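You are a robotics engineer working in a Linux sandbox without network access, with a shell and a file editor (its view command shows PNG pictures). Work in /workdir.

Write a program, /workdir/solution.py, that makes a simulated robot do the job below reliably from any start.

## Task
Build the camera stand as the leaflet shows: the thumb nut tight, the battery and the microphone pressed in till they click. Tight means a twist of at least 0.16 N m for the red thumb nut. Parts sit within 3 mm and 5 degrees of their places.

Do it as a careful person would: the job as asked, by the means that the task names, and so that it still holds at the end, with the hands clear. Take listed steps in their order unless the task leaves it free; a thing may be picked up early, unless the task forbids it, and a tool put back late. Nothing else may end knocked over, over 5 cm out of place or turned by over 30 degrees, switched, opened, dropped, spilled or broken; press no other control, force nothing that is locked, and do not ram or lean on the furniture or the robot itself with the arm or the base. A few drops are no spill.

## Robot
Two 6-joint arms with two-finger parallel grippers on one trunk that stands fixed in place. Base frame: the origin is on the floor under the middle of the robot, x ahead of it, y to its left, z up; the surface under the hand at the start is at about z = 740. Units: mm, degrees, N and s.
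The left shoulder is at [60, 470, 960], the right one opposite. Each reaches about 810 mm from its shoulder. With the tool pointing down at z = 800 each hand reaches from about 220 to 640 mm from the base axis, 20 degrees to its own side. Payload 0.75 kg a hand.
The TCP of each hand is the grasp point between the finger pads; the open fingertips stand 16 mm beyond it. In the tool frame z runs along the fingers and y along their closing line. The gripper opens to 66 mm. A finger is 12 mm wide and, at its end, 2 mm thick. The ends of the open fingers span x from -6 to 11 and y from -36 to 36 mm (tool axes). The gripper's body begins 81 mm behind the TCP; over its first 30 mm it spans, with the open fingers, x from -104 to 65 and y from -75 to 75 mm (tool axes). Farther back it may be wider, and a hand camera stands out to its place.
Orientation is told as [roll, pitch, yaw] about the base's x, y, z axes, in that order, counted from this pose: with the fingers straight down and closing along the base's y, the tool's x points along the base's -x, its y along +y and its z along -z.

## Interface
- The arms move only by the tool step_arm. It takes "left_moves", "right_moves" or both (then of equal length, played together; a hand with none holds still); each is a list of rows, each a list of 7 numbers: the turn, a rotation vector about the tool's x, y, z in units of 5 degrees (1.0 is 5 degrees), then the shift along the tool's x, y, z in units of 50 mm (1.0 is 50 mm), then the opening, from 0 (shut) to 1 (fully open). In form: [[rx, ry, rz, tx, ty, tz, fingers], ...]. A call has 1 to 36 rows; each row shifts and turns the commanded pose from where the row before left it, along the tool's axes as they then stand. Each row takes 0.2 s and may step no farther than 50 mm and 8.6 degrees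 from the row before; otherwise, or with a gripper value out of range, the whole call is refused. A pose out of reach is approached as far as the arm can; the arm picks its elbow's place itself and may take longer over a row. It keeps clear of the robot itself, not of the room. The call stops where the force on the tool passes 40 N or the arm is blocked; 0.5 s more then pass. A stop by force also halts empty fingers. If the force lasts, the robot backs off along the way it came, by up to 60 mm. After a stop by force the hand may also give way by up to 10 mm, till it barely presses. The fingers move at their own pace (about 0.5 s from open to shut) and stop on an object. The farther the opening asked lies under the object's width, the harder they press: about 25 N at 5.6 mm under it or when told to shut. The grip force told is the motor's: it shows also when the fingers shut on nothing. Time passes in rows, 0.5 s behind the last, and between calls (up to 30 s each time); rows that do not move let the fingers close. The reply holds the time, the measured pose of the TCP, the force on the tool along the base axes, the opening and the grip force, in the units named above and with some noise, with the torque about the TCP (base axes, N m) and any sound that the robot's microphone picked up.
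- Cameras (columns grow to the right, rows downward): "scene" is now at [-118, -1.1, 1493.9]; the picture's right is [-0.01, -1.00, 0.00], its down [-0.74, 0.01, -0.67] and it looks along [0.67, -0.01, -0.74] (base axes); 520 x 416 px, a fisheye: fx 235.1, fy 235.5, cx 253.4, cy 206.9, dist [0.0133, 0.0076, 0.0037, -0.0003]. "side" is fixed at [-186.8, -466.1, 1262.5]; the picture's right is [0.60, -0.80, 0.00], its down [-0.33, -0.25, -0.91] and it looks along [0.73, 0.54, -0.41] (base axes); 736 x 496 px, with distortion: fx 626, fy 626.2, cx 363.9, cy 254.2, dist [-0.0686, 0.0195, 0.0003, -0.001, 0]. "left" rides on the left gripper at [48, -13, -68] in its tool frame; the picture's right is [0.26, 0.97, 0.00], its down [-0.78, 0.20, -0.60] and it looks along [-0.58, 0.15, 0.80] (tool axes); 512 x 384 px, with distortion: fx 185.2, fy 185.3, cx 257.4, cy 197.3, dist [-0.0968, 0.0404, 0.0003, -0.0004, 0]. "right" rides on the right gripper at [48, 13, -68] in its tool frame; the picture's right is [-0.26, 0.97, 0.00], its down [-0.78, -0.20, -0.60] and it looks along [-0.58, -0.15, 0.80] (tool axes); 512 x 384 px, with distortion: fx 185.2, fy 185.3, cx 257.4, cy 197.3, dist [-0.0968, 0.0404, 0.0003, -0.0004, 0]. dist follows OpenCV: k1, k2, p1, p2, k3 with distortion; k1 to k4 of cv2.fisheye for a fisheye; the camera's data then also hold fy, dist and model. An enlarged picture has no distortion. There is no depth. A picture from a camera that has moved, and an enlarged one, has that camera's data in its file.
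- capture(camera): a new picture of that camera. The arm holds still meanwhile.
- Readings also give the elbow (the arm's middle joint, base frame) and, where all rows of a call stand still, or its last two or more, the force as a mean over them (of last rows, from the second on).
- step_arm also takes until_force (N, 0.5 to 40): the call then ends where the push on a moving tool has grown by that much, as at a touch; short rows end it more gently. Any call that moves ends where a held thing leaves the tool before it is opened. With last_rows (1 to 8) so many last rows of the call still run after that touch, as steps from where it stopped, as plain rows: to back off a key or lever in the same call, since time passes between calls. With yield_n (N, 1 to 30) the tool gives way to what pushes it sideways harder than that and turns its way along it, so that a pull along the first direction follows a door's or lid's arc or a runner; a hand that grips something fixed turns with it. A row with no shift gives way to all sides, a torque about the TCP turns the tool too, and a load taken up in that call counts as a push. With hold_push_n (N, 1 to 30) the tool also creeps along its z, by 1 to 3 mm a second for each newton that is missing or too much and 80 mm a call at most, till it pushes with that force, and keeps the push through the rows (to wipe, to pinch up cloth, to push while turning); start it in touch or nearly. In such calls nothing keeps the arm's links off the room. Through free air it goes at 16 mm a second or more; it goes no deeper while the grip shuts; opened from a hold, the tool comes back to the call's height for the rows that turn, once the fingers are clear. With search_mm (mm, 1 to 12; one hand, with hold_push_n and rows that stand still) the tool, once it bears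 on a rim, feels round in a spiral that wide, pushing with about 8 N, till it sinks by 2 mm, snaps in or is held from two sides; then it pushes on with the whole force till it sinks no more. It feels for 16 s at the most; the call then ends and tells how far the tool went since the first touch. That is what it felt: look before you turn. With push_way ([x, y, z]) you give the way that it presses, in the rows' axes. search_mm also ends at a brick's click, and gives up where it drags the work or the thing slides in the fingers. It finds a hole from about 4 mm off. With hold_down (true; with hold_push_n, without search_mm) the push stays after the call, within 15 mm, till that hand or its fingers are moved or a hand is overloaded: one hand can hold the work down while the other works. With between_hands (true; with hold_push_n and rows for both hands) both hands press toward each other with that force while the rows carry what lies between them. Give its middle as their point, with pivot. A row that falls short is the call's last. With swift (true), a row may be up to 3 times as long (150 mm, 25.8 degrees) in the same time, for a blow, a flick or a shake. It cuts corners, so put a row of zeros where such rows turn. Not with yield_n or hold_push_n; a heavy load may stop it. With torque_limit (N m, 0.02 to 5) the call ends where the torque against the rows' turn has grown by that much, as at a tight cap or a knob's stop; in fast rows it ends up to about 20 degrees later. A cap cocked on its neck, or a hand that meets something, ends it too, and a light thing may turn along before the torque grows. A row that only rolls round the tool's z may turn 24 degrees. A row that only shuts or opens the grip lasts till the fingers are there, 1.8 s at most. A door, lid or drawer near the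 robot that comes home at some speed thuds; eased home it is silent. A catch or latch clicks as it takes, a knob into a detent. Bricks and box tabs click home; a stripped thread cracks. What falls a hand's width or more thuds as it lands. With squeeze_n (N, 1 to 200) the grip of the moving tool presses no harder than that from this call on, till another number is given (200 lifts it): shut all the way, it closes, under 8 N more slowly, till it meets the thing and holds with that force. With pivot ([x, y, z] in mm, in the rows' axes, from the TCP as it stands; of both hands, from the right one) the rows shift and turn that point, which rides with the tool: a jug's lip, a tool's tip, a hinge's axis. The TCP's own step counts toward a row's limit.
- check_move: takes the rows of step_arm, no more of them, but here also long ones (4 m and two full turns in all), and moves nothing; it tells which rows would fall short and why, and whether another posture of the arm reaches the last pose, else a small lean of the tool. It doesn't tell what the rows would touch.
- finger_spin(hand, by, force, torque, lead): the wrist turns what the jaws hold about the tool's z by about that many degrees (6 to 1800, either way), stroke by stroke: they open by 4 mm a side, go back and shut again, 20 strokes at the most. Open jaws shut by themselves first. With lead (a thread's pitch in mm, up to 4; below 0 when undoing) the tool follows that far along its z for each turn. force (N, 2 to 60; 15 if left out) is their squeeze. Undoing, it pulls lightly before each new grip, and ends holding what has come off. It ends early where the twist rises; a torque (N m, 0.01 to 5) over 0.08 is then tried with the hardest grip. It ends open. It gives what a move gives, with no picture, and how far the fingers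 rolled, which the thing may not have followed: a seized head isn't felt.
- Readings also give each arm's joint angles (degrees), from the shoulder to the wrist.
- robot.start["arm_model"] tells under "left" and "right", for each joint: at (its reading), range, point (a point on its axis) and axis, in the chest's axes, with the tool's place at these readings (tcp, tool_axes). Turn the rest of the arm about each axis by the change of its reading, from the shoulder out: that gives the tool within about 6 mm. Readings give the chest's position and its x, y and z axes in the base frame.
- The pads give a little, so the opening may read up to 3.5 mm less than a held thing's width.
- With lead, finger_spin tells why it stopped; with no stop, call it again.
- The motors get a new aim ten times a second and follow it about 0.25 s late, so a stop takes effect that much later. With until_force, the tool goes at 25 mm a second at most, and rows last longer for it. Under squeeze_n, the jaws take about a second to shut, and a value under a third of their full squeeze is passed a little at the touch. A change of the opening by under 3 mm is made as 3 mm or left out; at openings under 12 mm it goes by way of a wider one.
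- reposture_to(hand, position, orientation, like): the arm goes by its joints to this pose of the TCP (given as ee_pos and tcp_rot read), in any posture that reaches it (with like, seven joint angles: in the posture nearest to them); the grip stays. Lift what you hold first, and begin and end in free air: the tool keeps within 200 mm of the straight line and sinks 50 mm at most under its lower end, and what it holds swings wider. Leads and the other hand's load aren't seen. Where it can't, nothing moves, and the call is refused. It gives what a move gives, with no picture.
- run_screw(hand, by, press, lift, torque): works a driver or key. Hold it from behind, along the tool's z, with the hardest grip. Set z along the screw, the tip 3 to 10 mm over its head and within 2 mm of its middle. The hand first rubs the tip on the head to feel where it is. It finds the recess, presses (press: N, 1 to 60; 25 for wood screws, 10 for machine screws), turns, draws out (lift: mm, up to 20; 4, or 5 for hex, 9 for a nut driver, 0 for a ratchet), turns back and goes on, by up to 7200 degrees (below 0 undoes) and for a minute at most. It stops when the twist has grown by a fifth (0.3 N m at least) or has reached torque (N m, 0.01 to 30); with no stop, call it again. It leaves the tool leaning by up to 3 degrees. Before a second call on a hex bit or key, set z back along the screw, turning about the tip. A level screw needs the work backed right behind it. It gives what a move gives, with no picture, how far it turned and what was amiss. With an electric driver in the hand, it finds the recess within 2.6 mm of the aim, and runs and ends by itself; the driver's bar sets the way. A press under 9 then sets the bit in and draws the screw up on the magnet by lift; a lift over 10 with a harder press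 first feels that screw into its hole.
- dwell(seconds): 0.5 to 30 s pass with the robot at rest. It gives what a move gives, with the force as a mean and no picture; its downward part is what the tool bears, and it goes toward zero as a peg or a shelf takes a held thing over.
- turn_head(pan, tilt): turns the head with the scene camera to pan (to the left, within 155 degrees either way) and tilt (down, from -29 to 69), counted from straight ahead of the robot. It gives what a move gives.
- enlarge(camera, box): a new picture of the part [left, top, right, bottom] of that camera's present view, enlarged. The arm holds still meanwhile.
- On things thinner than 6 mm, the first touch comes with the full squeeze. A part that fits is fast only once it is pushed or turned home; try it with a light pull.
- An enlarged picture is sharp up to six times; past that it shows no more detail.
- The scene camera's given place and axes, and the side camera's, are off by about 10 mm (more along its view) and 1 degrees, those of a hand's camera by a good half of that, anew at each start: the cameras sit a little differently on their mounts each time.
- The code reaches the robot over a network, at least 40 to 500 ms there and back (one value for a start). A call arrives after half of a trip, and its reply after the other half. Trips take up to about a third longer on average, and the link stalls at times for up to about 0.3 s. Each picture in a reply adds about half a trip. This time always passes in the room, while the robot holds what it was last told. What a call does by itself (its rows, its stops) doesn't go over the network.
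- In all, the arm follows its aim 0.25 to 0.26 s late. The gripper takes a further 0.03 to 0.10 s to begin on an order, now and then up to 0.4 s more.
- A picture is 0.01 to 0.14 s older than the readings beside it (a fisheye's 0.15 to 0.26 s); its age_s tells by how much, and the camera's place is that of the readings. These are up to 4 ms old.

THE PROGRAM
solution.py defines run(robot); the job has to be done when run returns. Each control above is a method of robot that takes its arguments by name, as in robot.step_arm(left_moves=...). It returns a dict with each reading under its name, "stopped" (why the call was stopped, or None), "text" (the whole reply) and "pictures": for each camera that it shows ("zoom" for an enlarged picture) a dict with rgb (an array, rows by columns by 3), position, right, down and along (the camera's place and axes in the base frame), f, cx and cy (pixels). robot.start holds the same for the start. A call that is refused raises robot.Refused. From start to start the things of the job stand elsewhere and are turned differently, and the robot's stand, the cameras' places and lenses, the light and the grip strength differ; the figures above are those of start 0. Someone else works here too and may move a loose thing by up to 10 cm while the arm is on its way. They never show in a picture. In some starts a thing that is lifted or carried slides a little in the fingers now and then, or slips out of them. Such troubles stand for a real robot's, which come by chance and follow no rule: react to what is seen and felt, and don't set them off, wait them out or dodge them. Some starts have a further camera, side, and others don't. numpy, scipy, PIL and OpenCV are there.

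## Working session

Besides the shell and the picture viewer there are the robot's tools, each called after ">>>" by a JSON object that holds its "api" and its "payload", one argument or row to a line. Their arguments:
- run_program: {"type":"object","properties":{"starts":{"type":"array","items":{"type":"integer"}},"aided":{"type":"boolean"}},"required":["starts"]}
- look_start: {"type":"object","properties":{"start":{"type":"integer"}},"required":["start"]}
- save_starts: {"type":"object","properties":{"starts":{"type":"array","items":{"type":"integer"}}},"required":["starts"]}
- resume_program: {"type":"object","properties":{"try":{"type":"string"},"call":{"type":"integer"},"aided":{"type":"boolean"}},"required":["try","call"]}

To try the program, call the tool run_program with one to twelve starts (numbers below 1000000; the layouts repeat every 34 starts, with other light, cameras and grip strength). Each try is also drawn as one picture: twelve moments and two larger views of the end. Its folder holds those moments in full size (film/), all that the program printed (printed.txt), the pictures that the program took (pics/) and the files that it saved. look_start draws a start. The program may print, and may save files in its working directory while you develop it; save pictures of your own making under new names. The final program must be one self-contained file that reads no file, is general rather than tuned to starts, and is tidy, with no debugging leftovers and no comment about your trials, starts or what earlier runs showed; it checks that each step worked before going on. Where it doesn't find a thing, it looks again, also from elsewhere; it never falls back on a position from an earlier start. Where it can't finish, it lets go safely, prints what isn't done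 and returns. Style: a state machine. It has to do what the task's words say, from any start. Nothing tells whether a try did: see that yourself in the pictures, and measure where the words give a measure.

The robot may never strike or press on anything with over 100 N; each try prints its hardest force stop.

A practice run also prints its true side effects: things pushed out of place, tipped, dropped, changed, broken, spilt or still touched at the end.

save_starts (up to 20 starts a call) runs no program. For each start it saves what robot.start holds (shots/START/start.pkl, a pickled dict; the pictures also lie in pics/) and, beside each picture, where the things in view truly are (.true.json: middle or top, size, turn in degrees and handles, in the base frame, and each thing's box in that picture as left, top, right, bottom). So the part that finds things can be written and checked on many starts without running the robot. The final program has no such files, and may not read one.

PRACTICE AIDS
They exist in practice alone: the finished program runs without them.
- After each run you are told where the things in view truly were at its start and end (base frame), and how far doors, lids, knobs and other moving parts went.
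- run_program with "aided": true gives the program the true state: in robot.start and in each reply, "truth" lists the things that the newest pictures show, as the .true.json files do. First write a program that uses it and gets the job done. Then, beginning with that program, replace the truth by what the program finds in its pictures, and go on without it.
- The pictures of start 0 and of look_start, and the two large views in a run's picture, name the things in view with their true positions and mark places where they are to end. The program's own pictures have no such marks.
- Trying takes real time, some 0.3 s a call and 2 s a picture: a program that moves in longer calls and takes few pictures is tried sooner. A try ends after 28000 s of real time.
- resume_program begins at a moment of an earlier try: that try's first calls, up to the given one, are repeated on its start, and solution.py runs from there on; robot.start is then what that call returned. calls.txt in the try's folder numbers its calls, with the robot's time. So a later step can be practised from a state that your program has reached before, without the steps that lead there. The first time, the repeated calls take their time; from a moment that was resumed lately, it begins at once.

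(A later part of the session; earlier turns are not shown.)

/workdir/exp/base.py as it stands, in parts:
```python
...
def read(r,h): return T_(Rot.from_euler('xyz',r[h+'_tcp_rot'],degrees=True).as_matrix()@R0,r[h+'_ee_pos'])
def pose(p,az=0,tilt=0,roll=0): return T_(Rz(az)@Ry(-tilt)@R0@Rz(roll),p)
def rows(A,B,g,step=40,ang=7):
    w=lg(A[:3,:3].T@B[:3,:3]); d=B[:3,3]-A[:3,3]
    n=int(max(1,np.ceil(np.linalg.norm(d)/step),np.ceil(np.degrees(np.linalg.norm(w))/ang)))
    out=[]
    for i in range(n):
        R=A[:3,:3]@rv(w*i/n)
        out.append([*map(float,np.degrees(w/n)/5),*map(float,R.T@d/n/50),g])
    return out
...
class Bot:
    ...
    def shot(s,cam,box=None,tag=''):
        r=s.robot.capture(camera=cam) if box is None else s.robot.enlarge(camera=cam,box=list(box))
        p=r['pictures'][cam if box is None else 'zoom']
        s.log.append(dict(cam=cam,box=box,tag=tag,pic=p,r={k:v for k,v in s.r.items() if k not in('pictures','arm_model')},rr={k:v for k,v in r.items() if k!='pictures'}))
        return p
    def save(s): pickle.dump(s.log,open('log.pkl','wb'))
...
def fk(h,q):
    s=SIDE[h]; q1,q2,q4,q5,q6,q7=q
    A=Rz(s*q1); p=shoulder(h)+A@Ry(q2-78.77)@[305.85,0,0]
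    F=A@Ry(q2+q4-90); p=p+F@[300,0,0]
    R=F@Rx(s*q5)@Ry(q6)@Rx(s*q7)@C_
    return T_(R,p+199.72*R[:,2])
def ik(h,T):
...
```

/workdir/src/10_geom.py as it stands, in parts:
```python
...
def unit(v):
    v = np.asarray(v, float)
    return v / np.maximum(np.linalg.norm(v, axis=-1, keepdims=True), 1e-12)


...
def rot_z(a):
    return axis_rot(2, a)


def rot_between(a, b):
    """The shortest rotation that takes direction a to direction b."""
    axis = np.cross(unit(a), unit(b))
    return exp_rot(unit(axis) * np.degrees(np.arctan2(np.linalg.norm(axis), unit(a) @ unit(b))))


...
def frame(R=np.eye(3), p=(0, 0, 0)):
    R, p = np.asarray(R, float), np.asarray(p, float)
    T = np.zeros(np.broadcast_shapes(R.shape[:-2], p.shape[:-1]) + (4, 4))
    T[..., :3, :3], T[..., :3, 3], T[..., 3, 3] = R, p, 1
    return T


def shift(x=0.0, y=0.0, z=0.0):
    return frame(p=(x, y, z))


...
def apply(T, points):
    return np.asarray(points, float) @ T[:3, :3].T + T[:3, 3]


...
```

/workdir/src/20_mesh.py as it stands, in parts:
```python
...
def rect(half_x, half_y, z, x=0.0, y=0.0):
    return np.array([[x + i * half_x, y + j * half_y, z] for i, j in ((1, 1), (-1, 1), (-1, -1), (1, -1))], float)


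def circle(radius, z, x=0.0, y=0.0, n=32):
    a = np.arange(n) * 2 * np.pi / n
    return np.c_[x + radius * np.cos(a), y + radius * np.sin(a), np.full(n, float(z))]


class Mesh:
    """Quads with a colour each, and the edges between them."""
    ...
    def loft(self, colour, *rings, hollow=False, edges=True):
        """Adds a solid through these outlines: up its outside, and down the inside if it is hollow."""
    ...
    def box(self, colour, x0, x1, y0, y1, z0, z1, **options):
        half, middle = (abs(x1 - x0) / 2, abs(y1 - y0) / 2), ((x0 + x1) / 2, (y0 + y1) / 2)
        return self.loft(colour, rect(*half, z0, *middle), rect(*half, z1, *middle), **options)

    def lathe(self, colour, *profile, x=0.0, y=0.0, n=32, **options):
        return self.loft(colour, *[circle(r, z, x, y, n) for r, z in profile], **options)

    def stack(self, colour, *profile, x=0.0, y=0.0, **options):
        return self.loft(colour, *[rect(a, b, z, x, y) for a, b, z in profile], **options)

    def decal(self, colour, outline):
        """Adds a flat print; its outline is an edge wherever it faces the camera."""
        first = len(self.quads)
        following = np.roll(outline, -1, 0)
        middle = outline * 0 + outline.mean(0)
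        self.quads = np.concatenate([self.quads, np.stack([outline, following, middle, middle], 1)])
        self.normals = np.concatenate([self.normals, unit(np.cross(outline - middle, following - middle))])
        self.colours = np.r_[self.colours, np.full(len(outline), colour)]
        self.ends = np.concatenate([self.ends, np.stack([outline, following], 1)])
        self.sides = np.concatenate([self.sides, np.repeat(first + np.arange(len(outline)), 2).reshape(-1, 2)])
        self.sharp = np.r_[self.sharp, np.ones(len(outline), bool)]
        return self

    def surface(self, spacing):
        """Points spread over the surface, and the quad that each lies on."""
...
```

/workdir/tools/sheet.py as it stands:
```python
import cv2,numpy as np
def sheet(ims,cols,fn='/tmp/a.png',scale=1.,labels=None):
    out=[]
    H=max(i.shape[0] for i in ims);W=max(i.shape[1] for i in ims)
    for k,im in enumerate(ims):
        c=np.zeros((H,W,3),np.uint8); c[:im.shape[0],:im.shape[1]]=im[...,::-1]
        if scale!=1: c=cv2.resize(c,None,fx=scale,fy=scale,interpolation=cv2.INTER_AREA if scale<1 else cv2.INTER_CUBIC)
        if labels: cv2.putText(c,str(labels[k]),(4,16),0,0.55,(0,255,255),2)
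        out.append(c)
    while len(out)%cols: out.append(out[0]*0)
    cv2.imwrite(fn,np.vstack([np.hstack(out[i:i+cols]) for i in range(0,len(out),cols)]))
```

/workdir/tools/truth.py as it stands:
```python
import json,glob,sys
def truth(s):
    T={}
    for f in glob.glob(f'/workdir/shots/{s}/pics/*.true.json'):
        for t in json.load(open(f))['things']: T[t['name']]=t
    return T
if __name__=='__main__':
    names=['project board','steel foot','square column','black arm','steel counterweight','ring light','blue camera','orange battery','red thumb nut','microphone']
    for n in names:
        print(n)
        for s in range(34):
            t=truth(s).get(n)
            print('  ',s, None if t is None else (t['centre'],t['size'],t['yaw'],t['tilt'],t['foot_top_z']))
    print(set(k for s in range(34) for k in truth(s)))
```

View /tmp/a.png

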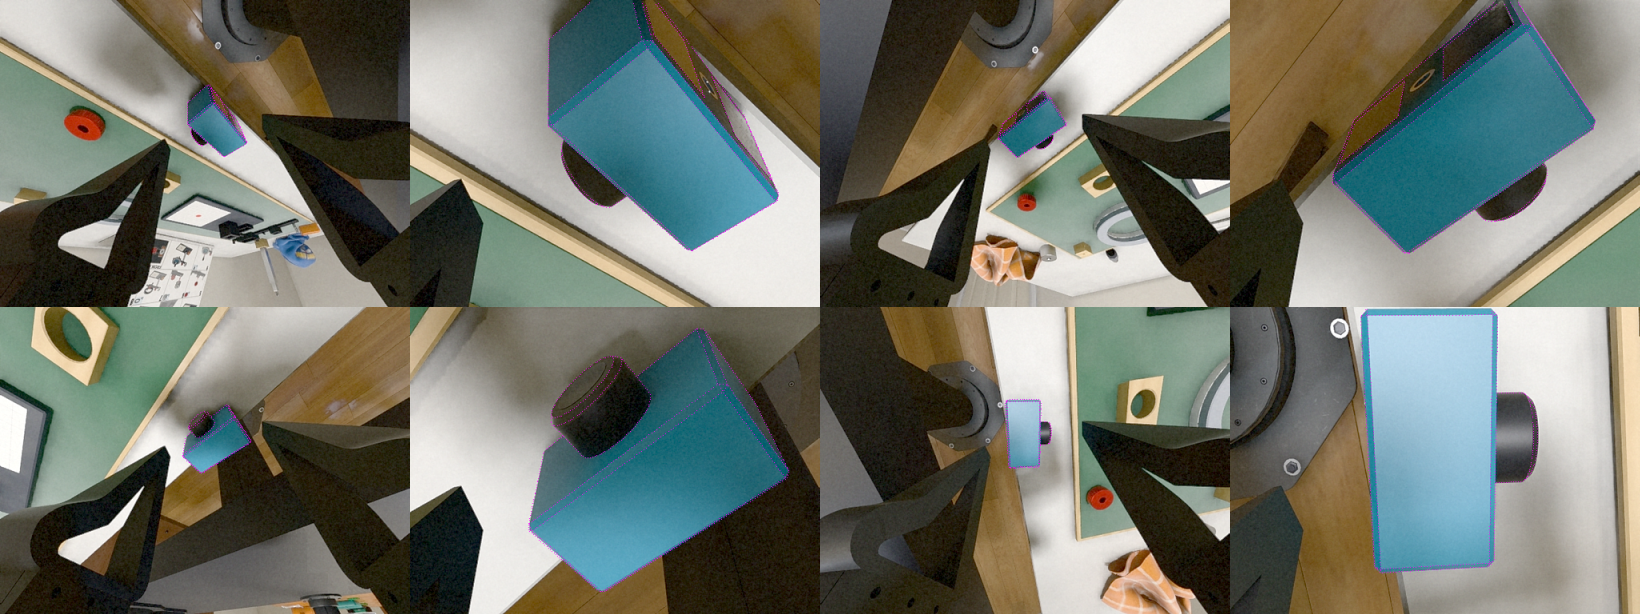

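```bash
cd /workdir && cat > exp/e7.py <<'EOF'
def run(robot):
    b=Bot(robot); TR={t['name']:t for t in robot.start['truth']}
    R={}
    for h,s in(('left',1),('right',-1)):
        q0=ik(h,b.cmd[h]); q1=ik(h,pose([280,470*s,1030])); A=b.cmd[h]; rr=[]
        for i in range(1,25):
            B=fk(h,q0+(q1-q0)*i/24); rr+=rows(A,B,1.,49,8.5); A=B
        R[h+'_moves']=rr; b.cmd[h]=A
    b.r=robot.step_arm(**R); b.r=robot.turn_head(pan=0,tilt=45)
    p=b.shot('scene',(100,50,420,370),'wide'); c=np.array(TR['project board']['centre'],float); c[2]=750
    for dy in(320,0,-320):
        P=np.array([c+[x,dy+y,z] for x in(-240,250) for y in(-175,175) for z in(0,30)])-p['position']
        X=P@np.c_[p['right'],p['down'],p['along']]; r=np.hypot(X[:,0],X[:,1]); uv=X[:,:2]*(np.arctan2(r,X[:,2])/r)[:,None]*236+[253,207]
        b.shot('scene',[int(a) for a in(*uv.min(0),*uv.max(0))],'tile')
    b.save()
EOF
cat exp/base.py exp/e7.py > solution.py
```

```text
(no output)
```

>>> {"api": "run_program", "payload": {
  "starts": [0,1,2,3,4,5,6,7,8,9,10,11],
  "aided": true
}}

```text
start 0: the program ran to its end; ended at 9 s after 6 calls; force stops 0; side effects: none; picture: runs/010_start0/film.png
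truly, at the start (base frame, mm): square column middle [598.0, 372.0, 836.0], turned -90.0 degrees; black arm middle [521.0, 245.0, 767.0], turned 0.0 degrees; steel counterweight middle [411.0, -259.0, 761.0], turned -30.0 degrees; ring light middle [562.0, -237.0, 758.0], turned -85.0 degrees; blue camera middle [339.0, 10.0, 761.0], turned 144.0 degrees; orange battery middle [427.0, 361.0, 762.0], turned -17.0 degrees; red thumb nut middle [703.0, -186.0, 747.0], turned 23.0 degrees; microphone middle [612.0, -89.0, 761.0], turned 179.0 degrees; steel foot middle [518.0, 13.0, 771.0], turned -90.0 degrees; project board middle [523.0, 10.0, 759.0], turned -90.0 degrees
truly, at the end (base frame, mm): square column middle [598.0, 372.0, 836.0], turned -90.0 degrees; black arm middle [521.0, 245.0, 767.0], turned 0.0 degrees; steel counterweight middle [411.0, -259.0, 761.0], turned -30.0 degrees; ring light middle [562.0, -237.0, 758.0], turned -85.0 degrees; blue camera middle [339.0, 10.0, 761.0], turned 144.0 degrees; orange battery middle [427.0, 361.0, 762.0], turned -17.0 degrees; red thumb nut middle [703.0, -186.0, 747.0], turned 23.0 degrees; microphone middle [612.0, -89.0, 761.0], turned 179.0 degrees

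start 1: the program ran to its end; ended at 9 s after 6 calls; force stops 0; side effects: none; picture: runs/010_start1/film.png
truly, at the start (base frame, mm): square column middle [598.0, 472.0, 836.0], turned -90.0 degrees; black arm middle [521.0, 345.0, 767.0], turned 0.0 degrees; steel counterweight middle [356.0, -323.0, 752.0], turned 2.0 degrees; ring light middle [632.0, -235.0, 758.0], turned -24.0 degrees; blue camera middle [652.0, 162.0, 770.0], turned -68.0 degrees; orange battery middle [522.0, 555.0, 753.0], turned -157.0 degrees; red thumb nut middle [345.0, -257.0, 747.0], turned -40.0 degrees; microphone middle [419.0, -187.0, 761.0], turned -177.0 degrees; steel foot middle [518.0, 113.0, 771.0], turned -90.0 degrees; project board middle [523.0, 110.0, 759.0], turned -90.0 degrees
truly, at the end (base frame, mm): square column middle [598.0, 472.0, 836.0], turned -90.0 degrees; black arm middle [521.0, 345.0, 767.0], turned 0.0 degrees; steel counterweight middle [356.0, -323.0, 752.0], turned 2.0 degrees; ring light middle [632.0, -235.0, 758.0], turned -24.0 degrees; blue camera middle [652.0, 162.0, 770.0], turned -68.0 degrees; orange battery middle [522.0, 555.0, 753.0], turned -157.0 degrees; red thumb nut middle [345.0, -257.0, 747.0], turned -40.0 degrees; microphone middle [419.0, -187.0, 761.0], turned -177.0 degrees

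start 2: the program ran to its end; ended at 7 s after 6 calls; force stops 0; side effects: none; picture: runs/010_start2/film.png
truly, at the start (base frame, mm): square column middle [548.0, 372.0, 836.0], turned -90.0 degrees; black arm middle [471.0, 245.0, 767.0], turned 0.0 degrees; steel counterweight middle [462.0, -397.0, 757.0], turned 53.0 degrees; ring light middle [643.0, -328.0, 756.0], turned -8.0 degrees; blue camera middle [294.0, -56.0, 761.0], turned -104.0 degrees; orange battery middle [355.0, 366.0, 762.0], turned -134.0 degrees; red thumb nut middle [471.0, -188.0, 756.0], turned -112.0 degrees; microphone middle [627.0, -73.0, 756.0], turned 51.0 degrees; steel foot middle [468.0, 13.0, 771.0], turned -90.0 degrees; project board middle [473.0, 10.0, 759.0], turned -90.0 degrees
truly, at the end (base frame, mm): square column middle [548.0, 372.0, 836.0], turned -90.0 degrees; black arm middle [471.0, 245.0, 767.0], turned 0.0 degrees; steel counterweight middle [462.0, -397.0, 757.0], turned 53.0 degrees; ring light middle [643.0, -328.0, 756.0], turned -8.0 degrees; blue camera middle [294.0, -56.0, 761.0], turned -104.0 degrees; orange battery middle [355.0, 366.0, 762.0], turned -134.0 degrees; red thumb nut middle [471.0, -188.0, 756.0], turned -112.0 degrees; microphone middle [627.0, -73.0, 756.0], turned 51.0 degrees

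start 3: the program ran to its end; ended at 9 s after 6 calls; force stops 0; side effects: none; picture: runs/010_start3/film.png
truly, at the start (base frame, mm): square column middle [548.0, 472.0, 836.0], turned -90.0 degrees; black arm middle [471.0, 345.0, 767.0], turned 0.0 degrees; steel counterweight middle [527.0, -310.0, 752.0], turned 17.0 degrees; ring light middle [535.0, -115.0, 758.0], turned -90.0 degrees; blue camera middle [269.0, -106.0, 761.0], turned 82.0 degrees; orange battery middle [350.0, 459.0, 762.0], turned -116.0 degrees; red thumb nut middle [352.0, -204.0, 756.0], turned -89.0 degrees; microphone middle [657.0, -209.0, 752.0], turned 74.0 degrees; steel foot middle [468.0, 113.0, 771.0], turned -90.0 degrees; project board middle [473.0, 110.0, 759.0], turned -90.0 degrees
truly, at the end (base frame, mm): square column middle [548.0, 472.0, 836.0], turned -90.0 degrees; black arm middle [471.0, 345.0, 767.0], turned 0.0 degrees; steel counterweight middle [527.0, -310.0, 752.0], turned 17.0 degrees; ring light middle [535.0, -115.0, 758.0], turned -90.0 degrees; blue camera middle [269.0, -106.0, 761.0], turned 82.0 degrees; orange battery middle [350.0, 459.0, 762.0], turned -116.0 degrees; red thumb nut middle [352.0, -204.0, 756.0], turned -89.0 degrees; microphone middle [657.0, -209.0, 752.0], turned 74.0 degrees

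start 4: the program ran to its end; ended at 10 s after 6 calls; force stops 0; side effects: none; picture: runs/010_start4/film.png
truly, at the start (base frame, mm): square column middle [548.0, 372.0, 836.0], turned -90.0 degrees; black arm middle [471.0, 245.0, 767.0], turned 0.0 degrees; steel counterweight middle [572.0, -428.0, 752.0], turned -169.0 degrees; ring light middle [456.0, -269.0, 758.0], turned 83.0 degrees; blue camera middle [288.0, -76.0, 761.0], turned 65.0 degrees; orange battery middle [631.0, 459.0, 753.0], turned -149.0 degrees; red thumb nut middle [649.0, -290.0, 747.0], turned 131.0 degrees; microphone middle [617.0, -43.0, 761.0], turned 64.0 degrees; steel foot middle [468.0, 13.0, 771.0], turned -90.0 degrees; project board middle [473.0, 10.0, 759.0], turned -90.0 degrees
truly, at the end (base frame, mm): square column middle [548.0, 372.0, 836.0], turned -90.0 degrees; black arm middle [471.0, 245.0, 767.0], turned 0.0 degrees; steel counterweight middle [572.0, -428.0, 752.0], turned -169.0 degrees; ring light middle [456.0, -269.0, 758.0], turned 83.0 degrees; blue camera middle [288.0, -76.0, 761.0], turned 65.0 degrees; orange battery middle [631.0, 459.0, 753.0], turned -149.0 degrees; red thumb nut middle [649.0, -290.0, 747.0], turned 131.0 degrees; microphone middle [617.0, -43.0, 761.0], turned 64.0 degrees

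start 5: the program ran to its end; ended at 8 s after 6 calls; force stops 0; side effects: none; picture: runs/010_start5/film.png
truly, at the start (base frame, mm): square column middle [548.0, 522.0, 836.0], turned -90.0 degrees; black arm middle [471.0, 395.0, 767.0], turned 0.0 degrees; steel counterweight middle [554.0, -248.0, 757.0], turned -76.0 degrees; ring light middle [639.0, -138.0, 756.0], turned 86.0 degrees; blue camera middle [601.0, 187.0, 770.0], turned -170.0 degrees; orange battery middle [288.0, 340.0, 753.0], turned -72.0 degrees; red thumb nut middle [296.0, -48.0, 747.0], turned -169.0 degrees; microphone middle [385.0, -49.0, 770.0], turned 108.0 degrees; steel foot middle [468.0, 163.0, 771.0], turned -90.0 degrees; project board middle [473.0, 160.0, 759.0], turned -90.0 degrees
truly, at the end (base frame, mm): square column middle [548.0, 522.0, 836.0], turned -90.0 degrees; black arm middle [471.0, 395.0, 767.0], turned 0.0 degrees; steel counterweight middle [554.0, -248.0, 757.0], turned -76.0 degrees; ring light middle [639.0, -138.0, 756.0], turned 86.0 degrees; blue camera middle [601.0, 187.0, 770.0], turned -170.0 degrees; orange battery middle [288.0, 340.0, 753.0], turned -72.0 degrees; red thumb nut middle [296.0, -48.0, 747.0], turned -169.0 degrees; microphone middle [385.0, -49.0, 770.0], turned 108.0 degrees; steel foot middle [468.0, 163.0, 771.0], turned -90.0 degrees

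start 6: the program ran to its end; ended at 7 s after 6 calls; force stops 0; side effects: none; picture: runs/010_start6/film.png
truly, at the start (base frame, mm): square column middle [598.0, 322.0, 836.0], turned -90.0 degrees; black arm middle [521.0, 195.0, 767.0], turned 0.0 degrees; steel counterweight middle [408.0, -445.0, 758.0], turned 135.0 degrees; ring light middle [585.0, -265.0, 758.0], turned -90.0 degrees; blue camera middle [377.0, -295.0, 770.0], turned 58.0 degrees; orange battery middle [530.0, 313.0, 762.0], turned 77.0 degrees; red thumb nut middle [357.0, -81.0, 747.0], turned 101.0 degrees; microphone middle [418.0, -378.0, 761.0], turned -24.0 degrees; steel foot middle [518.0, -37.0, 771.0], turned -90.0 degrees; project board middle [523.0, -40.0, 759.0], turned -90.0 degrees
truly, at the end (base frame, mm): square column middle [598.0, 322.0, 836.0], turned -90.0 degrees; black arm middle [521.0, 195.0, 767.0], turned 0.0 degrees; steel counterweight middle [408.0, -445.0, 758.0], turned 135.0 degrees; ring light middle [585.0, -265.0, 758.0], turned -90.0 degrees; blue camera middle [377.0, -295.0, 770.0], turned 58.0 degrees; orange battery middle [530.0, 313.0, 762.0], turned 77.0 degrees; red thumb nut middle [357.0, -81.0, 747.0], turned 101.0 degrees; microphone middle [418.0, -378.0, 761.0], turned -24.0 degrees

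start 7: the program ran to its end; ended at 7 s after 6 calls; force stops 0; side effects: none; picture: runs/010_start7/film.png
truly, at the start (base frame, mm): square column middle [598.0, 372.0, 836.0], turned -90.0 degrees; black arm middle [423.0, 315.0, 767.0], turned -94.0 degrees; steel counterweight middle [378.0, -277.0, 761.0], turned 13.0 degrees; ring light middle [591.0, -197.0, 758.0], turned -84.0 degrees; blue camera middle [343.0, 44.0, 761.0], turned -180.0 degrees; orange battery middle [711.0, 322.0, 753.0], turned 171.0 degrees; red thumb nut middle [348.0, -339.0, 747.0], turned 38.0 degrees; microphone middle [628.0, -364.0, 761.0], turned -5.0 degrees; steel foot middle [518.0, 13.0, 771.0], turned -90.0 degrees; project board middle [523.0, 10.0, 759.0], turned -90.0 degrees
truly, at the end (base frame, mm): square column middle [598.0, 372.0, 836.0], turned -90.0 degrees; black arm middle [423.0, 315.0, 767.0], turned -94.0 degrees; steel counterweight middle [378.0, -277.0, 761.0], turned 13.0 degrees; ring light middle [591.0, -197.0, 758.0], turned -84.0 degrees; blue camera middle [343.0, 44.0, 761.0], turned -180.0 degrees; orange battery middle [711.0, 322.0, 753.0], turned 171.0 degrees; red thumb nut middle [348.0, -339.0, 747.0], turned 38.0 degrees; microphone middle [628.0, -364.0, 761.0], turned -5.0 degrees

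start 8: the program ran to its end; ended at 7 s after 6 calls; force stops 0; side effects: none; picture: runs/010_start8/film.png
truly, at the start (base frame, mm): square column middle [548.0, 472.0, 836.0], turned -90.0 degrees; black arm middle [471.0, 345.0, 767.0], turned 0.0 degrees; steel counterweight middle [313.0, -136.0, 758.0], turned -45.0 degrees; ring light middle [535.0, -115.0, 758.0], turned -90.0 degrees; blue camera middle [348.0, 105.0, 770.0], turned -134.0 degrees; orange battery middle [360.0, 481.0, 762.0], turned 69.0 degrees; red thumb nut middle [504.0, -362.0, 747.0], turned -24.0 degrees; microphone middle [368.0, -250.0, 761.0], turned -108.0 degrees; steel foot middle [468.0, 113.0, 771.0], turned -90.0 degrees; project board middle [473.0, 110.0, 759.0], turned -90.0 degrees; leaflet middle [802.0, 124.0, 873.0], turned -96.0 degrees
truly, at the end (base frame, mm): square column middle [548.0, 472.0, 836.0], turned -90.0 degrees; black arm middle [471.0, 345.0, 767.0], turned 0.0 degrees; steel counterweight middle [313.0, -136.0, 758.0], turned -45.0 degrees; ring light middle [535.0, -115.0, 758.0], turned -90.0 degrees; blue camera middle [348.0, 105.0, 770.0], turned -134.0 degrees; orange battery middle [360.0, 481.0, 762.0], turned 69.0 degrees; red thumb nut middle [504.0, -362.0, 747.0], turned -24.0 degrees; microphone middle [368.0, -250.0, 761.0], turned -108.0 degrees

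start 9: the program ran to its end; ended at 9 s after 6 calls; force stops 0; side effects: none; picture: runs/010_start9/film.png
truly, at the start (base frame, mm): square column middle [598.0, 472.0, 836.0], turned -90.0 degrees; black arm middle [521.0, 345.0, 767.0], turned 0.0 degrees; steel counterweight middle [526.0, -302.0, 757.0], turned 105.0 degrees; ring light middle [585.0, -115.0, 758.0], turned -90.0 degrees; blue camera middle [548.0, -230.0, 770.0], turned 12.0 degrees; orange battery middle [349.0, 193.0, 757.0], turned 21.0 degrees; red thumb nut middle [399.0, 17.0, 756.0], turned -63.0 degrees; microphone middle [720.0, -267.0, 752.0], turned 145.0 degrees; steel foot middle [518.0, 113.0, 771.0], turned -90.0 degrees; project board middle [523.0, 110.0, 759.0], turned -90.0 degrees
truly, at the end (base frame, mm): square column middle [598.0, 472.0, 836.0], turned -90.0 degrees; black arm middle [521.0, 345.0, 767.0], turned 0.0 degrees; steel counterweight middle [526.0, -302.0, 757.0], turned 105.0 degrees; ring light middle [585.0, -115.0, 758.0], turned -90.0 degrees; blue camera middle [548.0, -230.0, 770.0], turned 12.0 degrees; orange battery middle [349.0, 193.0, 757.0], turned 21.0 degrees; red thumb nut middle [399.0, 17.0, 756.0], turned -63.0 degrees; microphone middle [720.0, -267.0, 752.0], turned 145.0 degrees

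start 10: the program ran to its end; ended at 8 s after 6 calls; force stops 0; side effects: none; picture: runs/010_start10/film.png
truly, at the start (base frame, mm): square column middle [548.0, 422.0, 836.0], turned -90.0 degrees; black arm middle [471.0, 295.0, 767.0], turned 0.0 degrees; steel counterweight middle [291.0, -281.0, 752.0], turned 129.0 degrees; ring light middle [535.0, -165.0, 758.0], turned -90.0 degrees; blue camera middle [359.0, -259.0, 770.0], turned -85.0 degrees; orange battery middle [356.0, 158.0, 762.0], turned 113.0 degrees; red thumb nut middle [366.0, 71.0, 756.0], turned -162.0 degrees; microphone middle [346.0, -193.0, 761.0], turned 118.0 degrees; steel foot middle [468.0, 63.0, 771.0], turned -90.0 degrees; project board middle [473.0, 60.0, 759.0], turned -90.0 degrees
truly, at the end (base frame, mm): square column middle [548.0, 422.0, 836.0], turned -90.0 degrees; black arm middle [471.0, 295.0, 767.0], turned 0.0 degrees; steel counterweight middle [291.0, -281.0, 752.0], turned 129.0 degrees; ring light middle [535.0, -165.0, 758.0], turned -90.0 degrees; blue camera middle [359.0, -259.0, 770.0], turned -85.0 degrees; orange battery middle [356.0, 158.0, 762.0], turned 113.0 degrees; red thumb nut middle [366.0, 71.0, 756.0], turned -162.0 degrees; microphone middle [346.0, -193.0, 761.0], turned 118.0 degrees

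start 11: the program ran to its end; ended at 7 s after 6 calls; force stops 0; side effects: none; picture: runs/010_start11/film.png
truly, at the start (base frame, mm): square column middle [548.0, 472.0, 836.0], turned -90.0 degrees; black arm middle [401.0, 361.0, 767.0], turned -173.0 degrees; steel counterweight middle [499.0, -262.0, 761.0], turned 148.0 degrees; ring light middle [535.0, -115.0, 758.0], turned -90.0 degrees; blue camera middle [330.0, -339.0, 761.0], turned 10.0 degrees; orange battery middle [466.0, 524.0, 758.0], turned -168.0 degrees; red thumb nut middle [695.0, -192.0, 747.0], turned 23.0 degrees; microphone middle [341.0, -22.0, 761.0], turned 71.0 degrees; steel foot middle [468.0, 113.0, 771.0], turned -90.0 degrees; project board middle [473.0, 110.0, 759.0], turned -90.0 degrees; leaflet middle [788.0, 65.0, 873.0], turned -86.0 degrees
truly, at the end (base frame, mm): square column middle [548.0, 472.0, 836.0], turned -90.0 degrees; black arm middle [401.0, 361.0, 767.0], turned -173.0 degrees; steel counterweight middle [499.0, -262.0, 761.0], turned 148.0 degrees; ring light middle [535.0, -115.0, 758.0], turned -90.0 degrees; blue camera middle [330.0, -339.0, 761.0], turned 10.0 degrees; orange battery middle [466.0, 524.0, 758.0], turned -168.0 degrees; red thumb nut middle [695.0, -192.0, 747.0], turned 23.0 degrees; microphone middle [341.0, -22.0, 761.0], turned 71.0 degrees
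```

```bash
cd /workdir && python3 - <<'EOF'
exec(open('tools/dev.py').read())
ims=[]
for s in(2,5,11):
    L=pickle.load(open(f'runs/010_start{s}/log.pkl','rb'))
    print([(l['box'],l['pic']['rgb'].shape,round(l['pic']['f']),round(l['pic']['cx']),round(l['pic']['cy'])) for l in L])
    ims+=[l['pic']['rgb'] for l in L]
sheet(ims,4,scale=.85)
EOF
```

```text
[((100, 50, 420, 370), (520, 520, 3), 262, 244, 253), ([117, 188, 220, 288], (520, 520, 3), 968, 658, 108), ([198, 188, 301, 288], (520, 520, 3), 1123, 280, 101), ([281, 188, 384, 288], (520, 520, 3), 988, -117, 107)]
[((100, 50, 420, 370), (520, 520, 3), 262, 244, 253), ([88, 189, 190, 285], (520, 520, 3), 868, 760, 120), ([157, 188, 257, 289], (520, 520, 3), 1107, 501, 94), ([248, 188, 348, 289], (520, 520, 3), 1110, 28, 94)]
[((100, 50, 420, 370), (520, 520, 3), 262, 244, 253), ([97, 188, 200, 286], (520, 520, 3), 897, 728, 118), ([170, 188, 272, 289], (520, 520, 3), 1111, 428, 96), ([260, 188, 360, 289], (520, 520, 3), 1085, -30, 95)]
```

View /tmp/a.png

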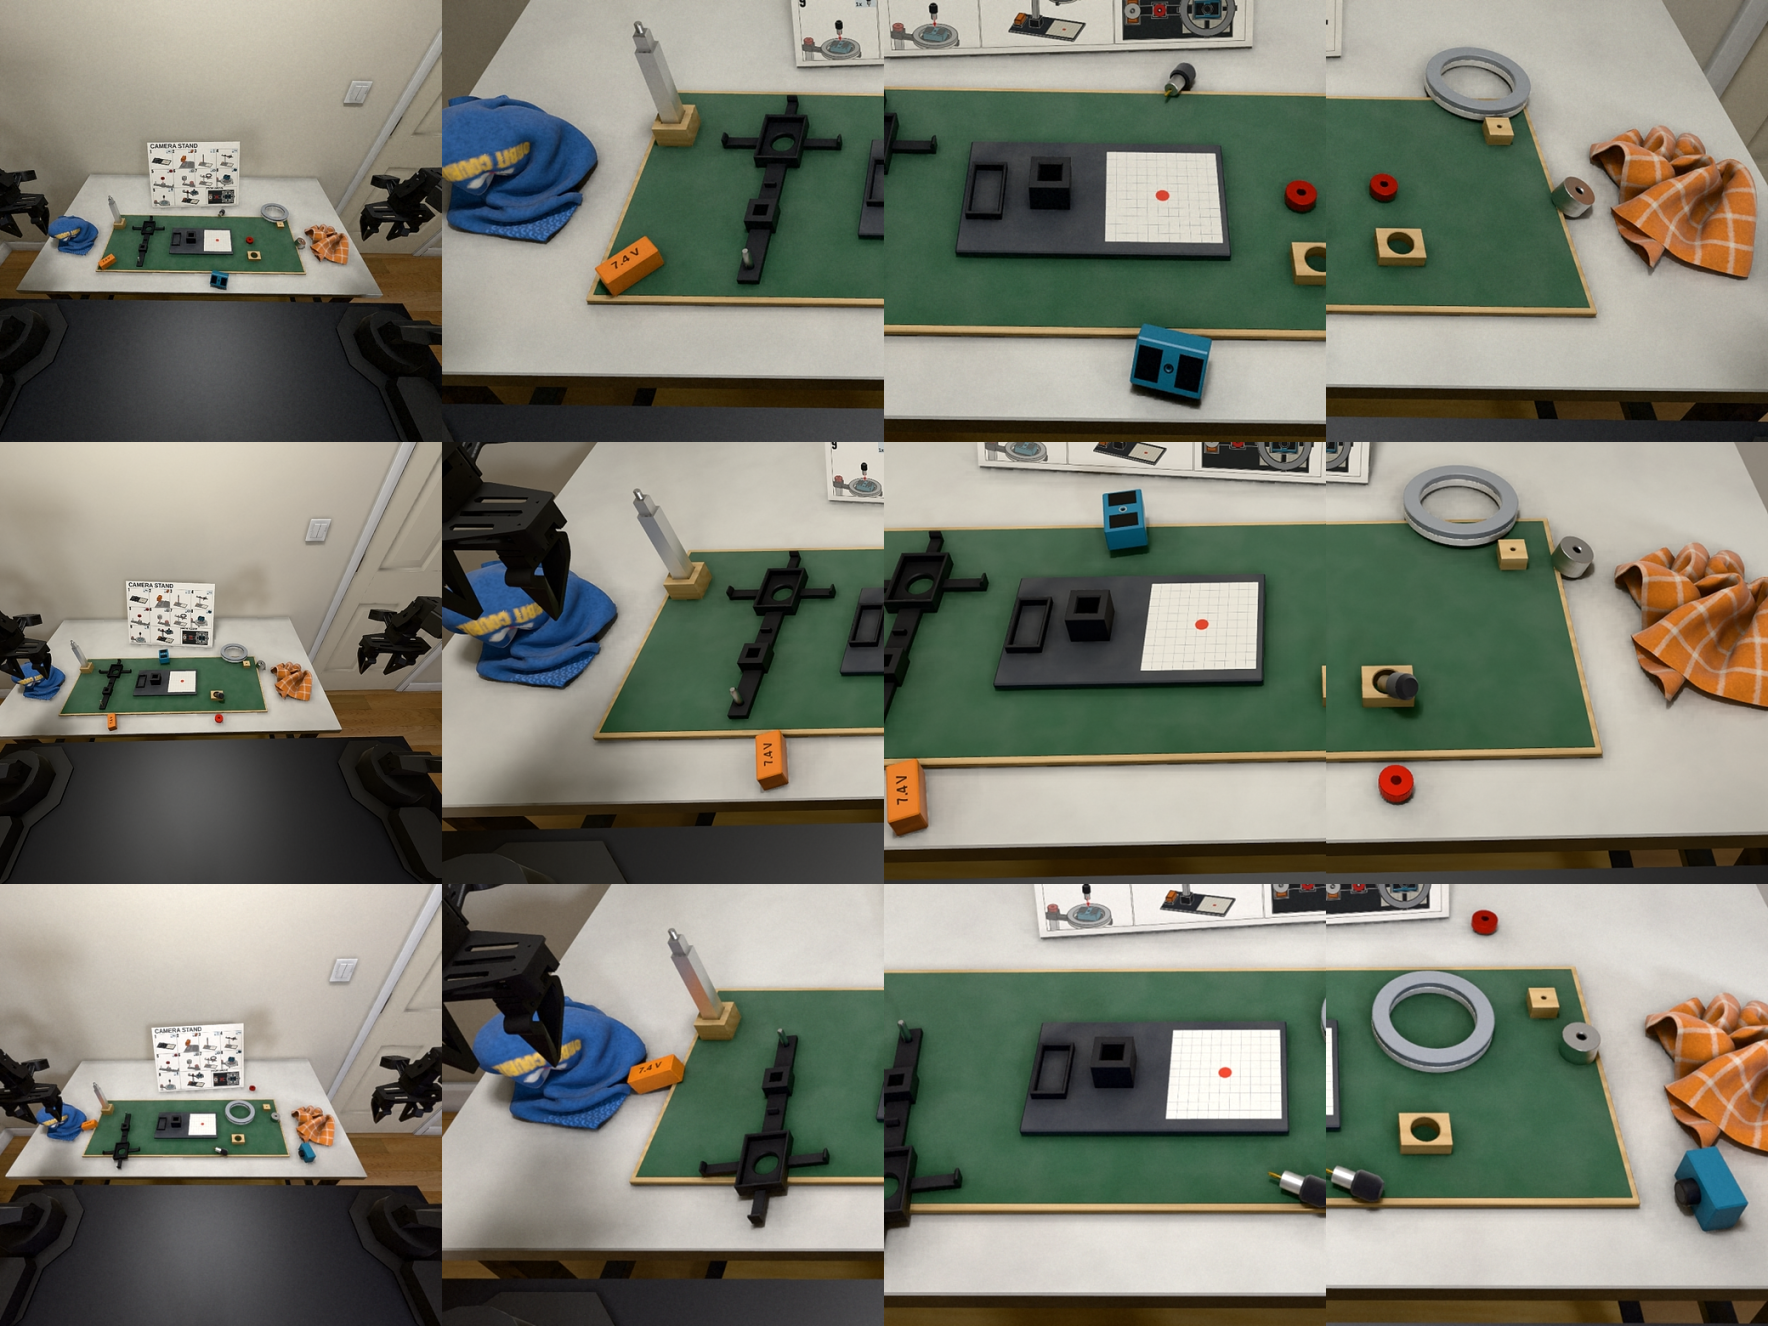

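```bash
cd /workdir && python3 - <<'EOF'
import re
s=open('src/20_mesh.py').read()
s=s.replace('''def circle(''','''def octagon(half_x, half_y, cut, z):
    """A rectangle with its corners cut off."""
    quarter = np.array([[half_x, half_y - cut, z], [half_x - cut, half_y, z]], float)
    half = np.r_[quarter, quarter[::-1] * [-1, 1, 1]]
    return np.r_[half, half * [-1, -1, 1]]


def circle(''',1)
s=s.replace('''    def decal(self''','''    def block(self, colour, half_x, half_y, z0, z1, bevel):
        """Adds a box with all its edges bevelled."""
        end, side = (half_x - bevel, half_y - bevel, 0.01), (half_x, half_y, bevel)
        return self.loft(colour, octagon(*end, z0), octagon(*side, z0 + bevel), octagon(*side, z1 - bevel),
                         octagon(*end, z1))

    def decal(self''',1)
open('src/20_mesh.py','w').write(s)
EOF
cat > src/30_parts.py <<'EOF'
# ---------------------------------------------------------------- the kit
# The world frame is the board's: its origin lies on the table under the board's middle, x points
# away from the robot and y to its left.

WOOD, GREEN, BLACK, WHITE, RED, ORANGE, BLUE, STEEL = range(8)
MAT, FOOT = 9.0, 19.0
SOCKET, TRAY, GRID = (-5.0, 44.8), (-5.0, 106.9), (-5.0, -63.6)
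COLUMN_HOLDER = (75.0, 362.0)
CRADLE, PIN = 110.2, -62.1
# Flat tops of the board and of what is fixed on it: x, y, half sizes, height.
TERRACES = [(0, 0, 150, 395, MAT), (-5, 2.5, 68, 127.5, FOOT), (*SOCKET, 19, 19, 53), (*TRAY, 32, 17, 29),
            (-79.6, -206.3, 18, 24, 24.5), (85.3, -345.7, 14, 14, 27), (*COLUMN_HOLDER, 20, 20, 39)]


def ground(points, margin=0.0, terraces=TERRACES):
    """Height of the table or the board under these points."""
    height = np.zeros(np.shape(points)[:-1])
    for x, y, half_x, half_y, top in terraces:
        over = (np.abs(points[..., 0] - x) < half_x + margin) & (np.abs(points[..., 1] - y) < half_y + margin)
        height[over] = top
    return height


def board_mesh():
    mesh = Mesh().box(WOOD, -150, 150, -395, 395, 0, 7.2).decal(GREEN, rect(144, 389.2, MAT - 0.3))
    mesh.stack(BLACK, (68, 127.5, MAT), (68, 127.5, FOOT - 1), (67, 126.5, FOOT), x=-5, y=2.5)
    mesh.decal(WHITE, rect(55.7, 55.7, FOOT + 0.1, *GRID)).decal(RED, circle(6.5, FOOT + 0.2, *GRID, n=16))
    mesh.stack(BLACK, (18.9, 18.9, FOOT), (18.9, 18.9, 53), (11.7, 11.7, 53), (10.3, 10.3, 51.6), (10.3, 10.3, FOOT),
               x=SOCKET[0], y=SOCKET[1], hollow=True)
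    mesh.stack(BLACK, (32.1, 16.9, FOOT), (32.1, 16.9, 28.8), (29.6, 14.6, 28.8), (28.3, 13.3, 27.5),
               (28.3, 13.3, FOOT), x=TRAY[0], y=TRAY[1], hollow=True)
    for x, y, half_x, half_y, top in TERRACES[4:]:
        mesh.stack(WOOD, (half_x, half_y, MAT), (half_x, half_y, top), x=x, y=y)
    return mesh.decal(WOOD, circle(13.9, TERRACES[4][4] + 0.1, *TERRACES[4][:2]))


def column_mesh():
    mesh = Mesh().stack(STEEL, (10, 10, 0), (10, 10, 140))
    mesh.stack(STEEL, (7.05, 7.05, 140), (7.05, 7.05, 160.4), (5.5, 5.5, 162))
    return mesh.lathe(STEEL, (4, 162), (4, 173), (3, 174), n=16)


def arm_mesh():
    mesh = Mesh().box(BLACK, -77.8, -14.9, -10.8, 10.8, 0, 7.2).box(BLACK, 14.9, CRADLE - 33.9, -10.8, 10.8, 0, 7.2)
    mesh.stack(BLACK, (14.9, 14.9, 0), (14.9, 14.9, 22), (7.3, 7.3, 22), (7.3, 7.3, 0), hollow=True)
    mesh.lathe(STEEL, (4.05, 7.2), (4.05, 33.2), (2.7, 37), x=PIN, n=16)
    mesh.stack(BLACK, (33.9, 24.9, 0), (33.9, 24.9, 17.2), (32, 23, 17.2), (30.5, 21.5, 15.7), (30.5, 21.5, 0),
               x=CRADLE, hollow=True)
    a = np.radians(np.arange(0, 360, 15))
    hole = np.c_[np.cos(a), np.sin(a), 0 * a]
    rim = hole / np.maximum(np.abs(hole[:, :1]) / 30.5, np.abs(hole[:, 1:2]) / 21.5) + [CRADLE, 0, 0]
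    hole = 14.8 * hole + [CRADLE, 0, 0]
    mesh.loft(BLACK, rim, rim + 6.9 * UP, hole + 6.9 * UP, hole, hollow=True, edges=False)
    mesh.lathe(BLACK, (14.81, 0), (14.81, 6.9), (14.8, 6.9), (14.8, 0), x=CRADLE, n=24, hollow=True)
    for turn, inner in ((0, 33.9), (90, 24.9), (180, None), (270, 24.9)):
        T = frame(rot_z(turn), (CRADLE, 0, 0))
        if inner:
            mesh.loft(BLACK, *[apply(T, rect((69 - inner) / 2, 5.8, z, (69 + inner) / 2)) for z in (0, 7)])
        mesh.loft(BLACK, *[apply(T, rect(half, 5.8, z, 69 - half)) for half, z in ((2.2, 7), (2.2, 13.8), (1, 16))])
    return mesh


def camera_mesh():
    mesh = Mesh().block(BLUE, 30, 21, 13, 43, 1.5).lathe(BLACK, (10.5, 0), (12, 1.5), (12, 13))
    mesh.decal(BLACK, rect(10, 14.9, 43.1, 17.1)).decal(BLACK, rect(10, 14.9, 43.1, -17.1))
    return mesh.decal(STEEL, circle(4.1, 43.1, n=16)).decal(BLACK, circle(2.4, 43.2, n=16))


def microphone_mesh():
    mesh = Mesh().lathe(WOOD, (0.8, 0), (1.7, 1.5), (1.7, 14), n=12).lathe(STEEL, (8, 14), (8, 34), n=24)
    return mesh.lathe(BLACK, (8.7, 34), (12, 37.3), (12, 54), (8.3, 60), n=24)


def tube_mesh(colour, *profile, n=32):
    return Mesh().lathe(colour, *profile, hollow=True, n=n)


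class Part:
    """A part of the kit, and what is known of it at present.

    anchor: the middle of its main patch of colour. order: how many turns about its z leave it the same.
    ups: its directions that can point up when it lies about; the steady ones come first.
    pinches: (point, closing axis, width) for the fingertips. seat: its pose on the part named base.
    travel: how far it moves from the first touch to its seat. fastening: what is done to it there.
    """

    def __init__(self, name, mesh, colour, anchor, order, ups, steady, pinches, base, seat, travel, fastening=None):
        self.name, self.mesh, self.colour, self.anchor = name, mesh, colour, np.array(anchor, float)
        self.order, self.ups, self.steady, self.pinches = order, unit(ups), steady, pinches
        self.base, self.seat, self.travel, self.fastening = base, seat, travel, fastening
        self.corners = np.unique(mesh.quads.reshape(-1, 3).round(2), axis=0)
        self.skin = mesh.surface(3.0)[0]
        self.twins = frame(rot_z(np.arange(order) * 360 / order))
        self.pose = None
        self.seated = self.fastened = False

    @property
    def round(self):
        return self.order > 4

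    def middle(self, pose=None):
        return apply(self.pose if pose is None else pose, self.anchor)

    def lying(self, up, yaw, x, y):
        """Its pose when it lies with its anchor over x, y."""
        R = rot_z(yaw) @ rot_between(up, UP)
        height = ground(np.array([x, y]), terraces=TERRACES[:2]) - ((self.corners - self.anchor) @ R[2]).min()
        return frame(R, (x, y, height)) @ shift(*-self.anchor)

    def yaws(self, up, step):
        """The turns about the vertical that give different looks."""
        if up[2] > 0.999:
            return [0.0] if self.round else np.arange(0, 360 / self.order, step)
        return np.arange(0, 360, step)

    def nearest_twin(self, pose, like):
        """Of the poses that look the same as pose, the one nearest to like."""
        M = pose[:3, :3].T @ like[:3, :3]
        turn = np.degrees(np.arctan2(M[1, 0] - M[0, 1], M[0, 0] + M[1, 1]))
        if not self.round:
            turn = np.round(turn * self.order / 360) * 360 / self.order
        return pose @ frame(rot_z(turn))


def make_kit():
    """The parts in the leaflet's order."""
    X, Y, Z = np.eye(3)
    return [
        Part("battery", Mesh().block(ORANGE, 28, 13, 0, 26, 1.3), ORANGE, (0, 0, 13), 2, [Z, Y, X, -Z], 2,
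             [((0, 0, 21), Y, 26), ((0, 0, 21), X, 56), ((0, 0, 13), X, 56), ((0, 0, 13), Z, 26)],
             None, shift(*TRAY, FOOT), 10, "click"),
        Part("column", column_mesh(), STEEL, (0, 0, 80), 4, [Z, X], 2,
             [((0, 0, 85), Y, 20), ((0, 0, 120), Y, 20)], None, shift(*SOCKET, FOOT), 34),
        Part("arm", arm_mesh(), BLACK, (CRADLE, 0, 9), 1, [Z], 1,
             [((0, 0, 13), Y, 30), ((0, 0, 18), X, 30)], "column", frame(rot_z(-90), (0, 0, 140)), 34),
        Part("thumb nut", tube_mesh(RED, (15, 0), (15, 14.5), (4.4, 14.5), (4.4, 0)), RED, (0, 0, 7), 24, [Z, X], 1,
             [((0, 0, 11), Y, 30)], "column", shift(0, 0, 162), 12, "thread"),
        Part("counterweight", tube_mesh(STEEL, (19, 0), (19, 24), (5.5, 24), (4.3, 22.8), (4.3, 0)), STEEL,
             (0, 0, 12), 24, [Z, X], 1, [((0, 0, 14), Y, 38)], "arm", shift(PIN, 0, 7.2), 30),
        Part("ring light", tube_mesh(STEEL, (64, 0), (64, 17), (63, 18), (46.6, 18), (45.6, 17), (45.6, 0), n=64),
             STEEL, (0, 0, 14), 36, [Z], 1, [((0, 54.8, 13), Y, 18.4)], "arm", shift(CRADLE, 0, 7), 9),
        Part("camera", camera_mesh(), BLUE, (0, 0, 28), 2, [Z, Y, X, -Z, (0, 0.81, 0.59), (0.58, 0, 0.81)], 3,
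             [((0, 0, 34), Y, 42), ((0, 0, 34), X, 60), ((0, 0, 28), X, 60), ((20, 0, 28), Z, 30)],
             "arm", shift(CRADLE, 0, -6.1), 13),
        Part("microphone", microphone_mesh(), BLACK, (0, 0, 46), 24, [X, (0.95, 0, -0.3), (0.75, 0, 0.66), Z], 1,
             [((0, 0, 44), Y, 24)], "camera", shift(0, 0, 29), 14, "click"),
    ]


EOF
python3 - <<'EOF'
exec(open('/workdir/tools/dev.py').read())
t=time.time(); kit=make_kit(); print(time.time()-t,[(p.name,len(p.mesh.quads),len(p.skin)) for p in kit])
ims=[]
for s in range(12):
    L=pickle.load(open(f'runs/010_start{s}/log.pkl','rb'))
    ims+=[L[3]['pic']['rgb']]
sheet(ims,4,scale=.75)
EOF
```

```text
0.01902174949645996 [('battery', 40, 761), ('column', 92, 1552), ('arm', 416, 4042), ('thumb nut', 128, 339), ('counterweight', 160, 626), ('ring light', 384, 2738), ('camera', 208, 1529), ('microphone', 240, 446)]
```

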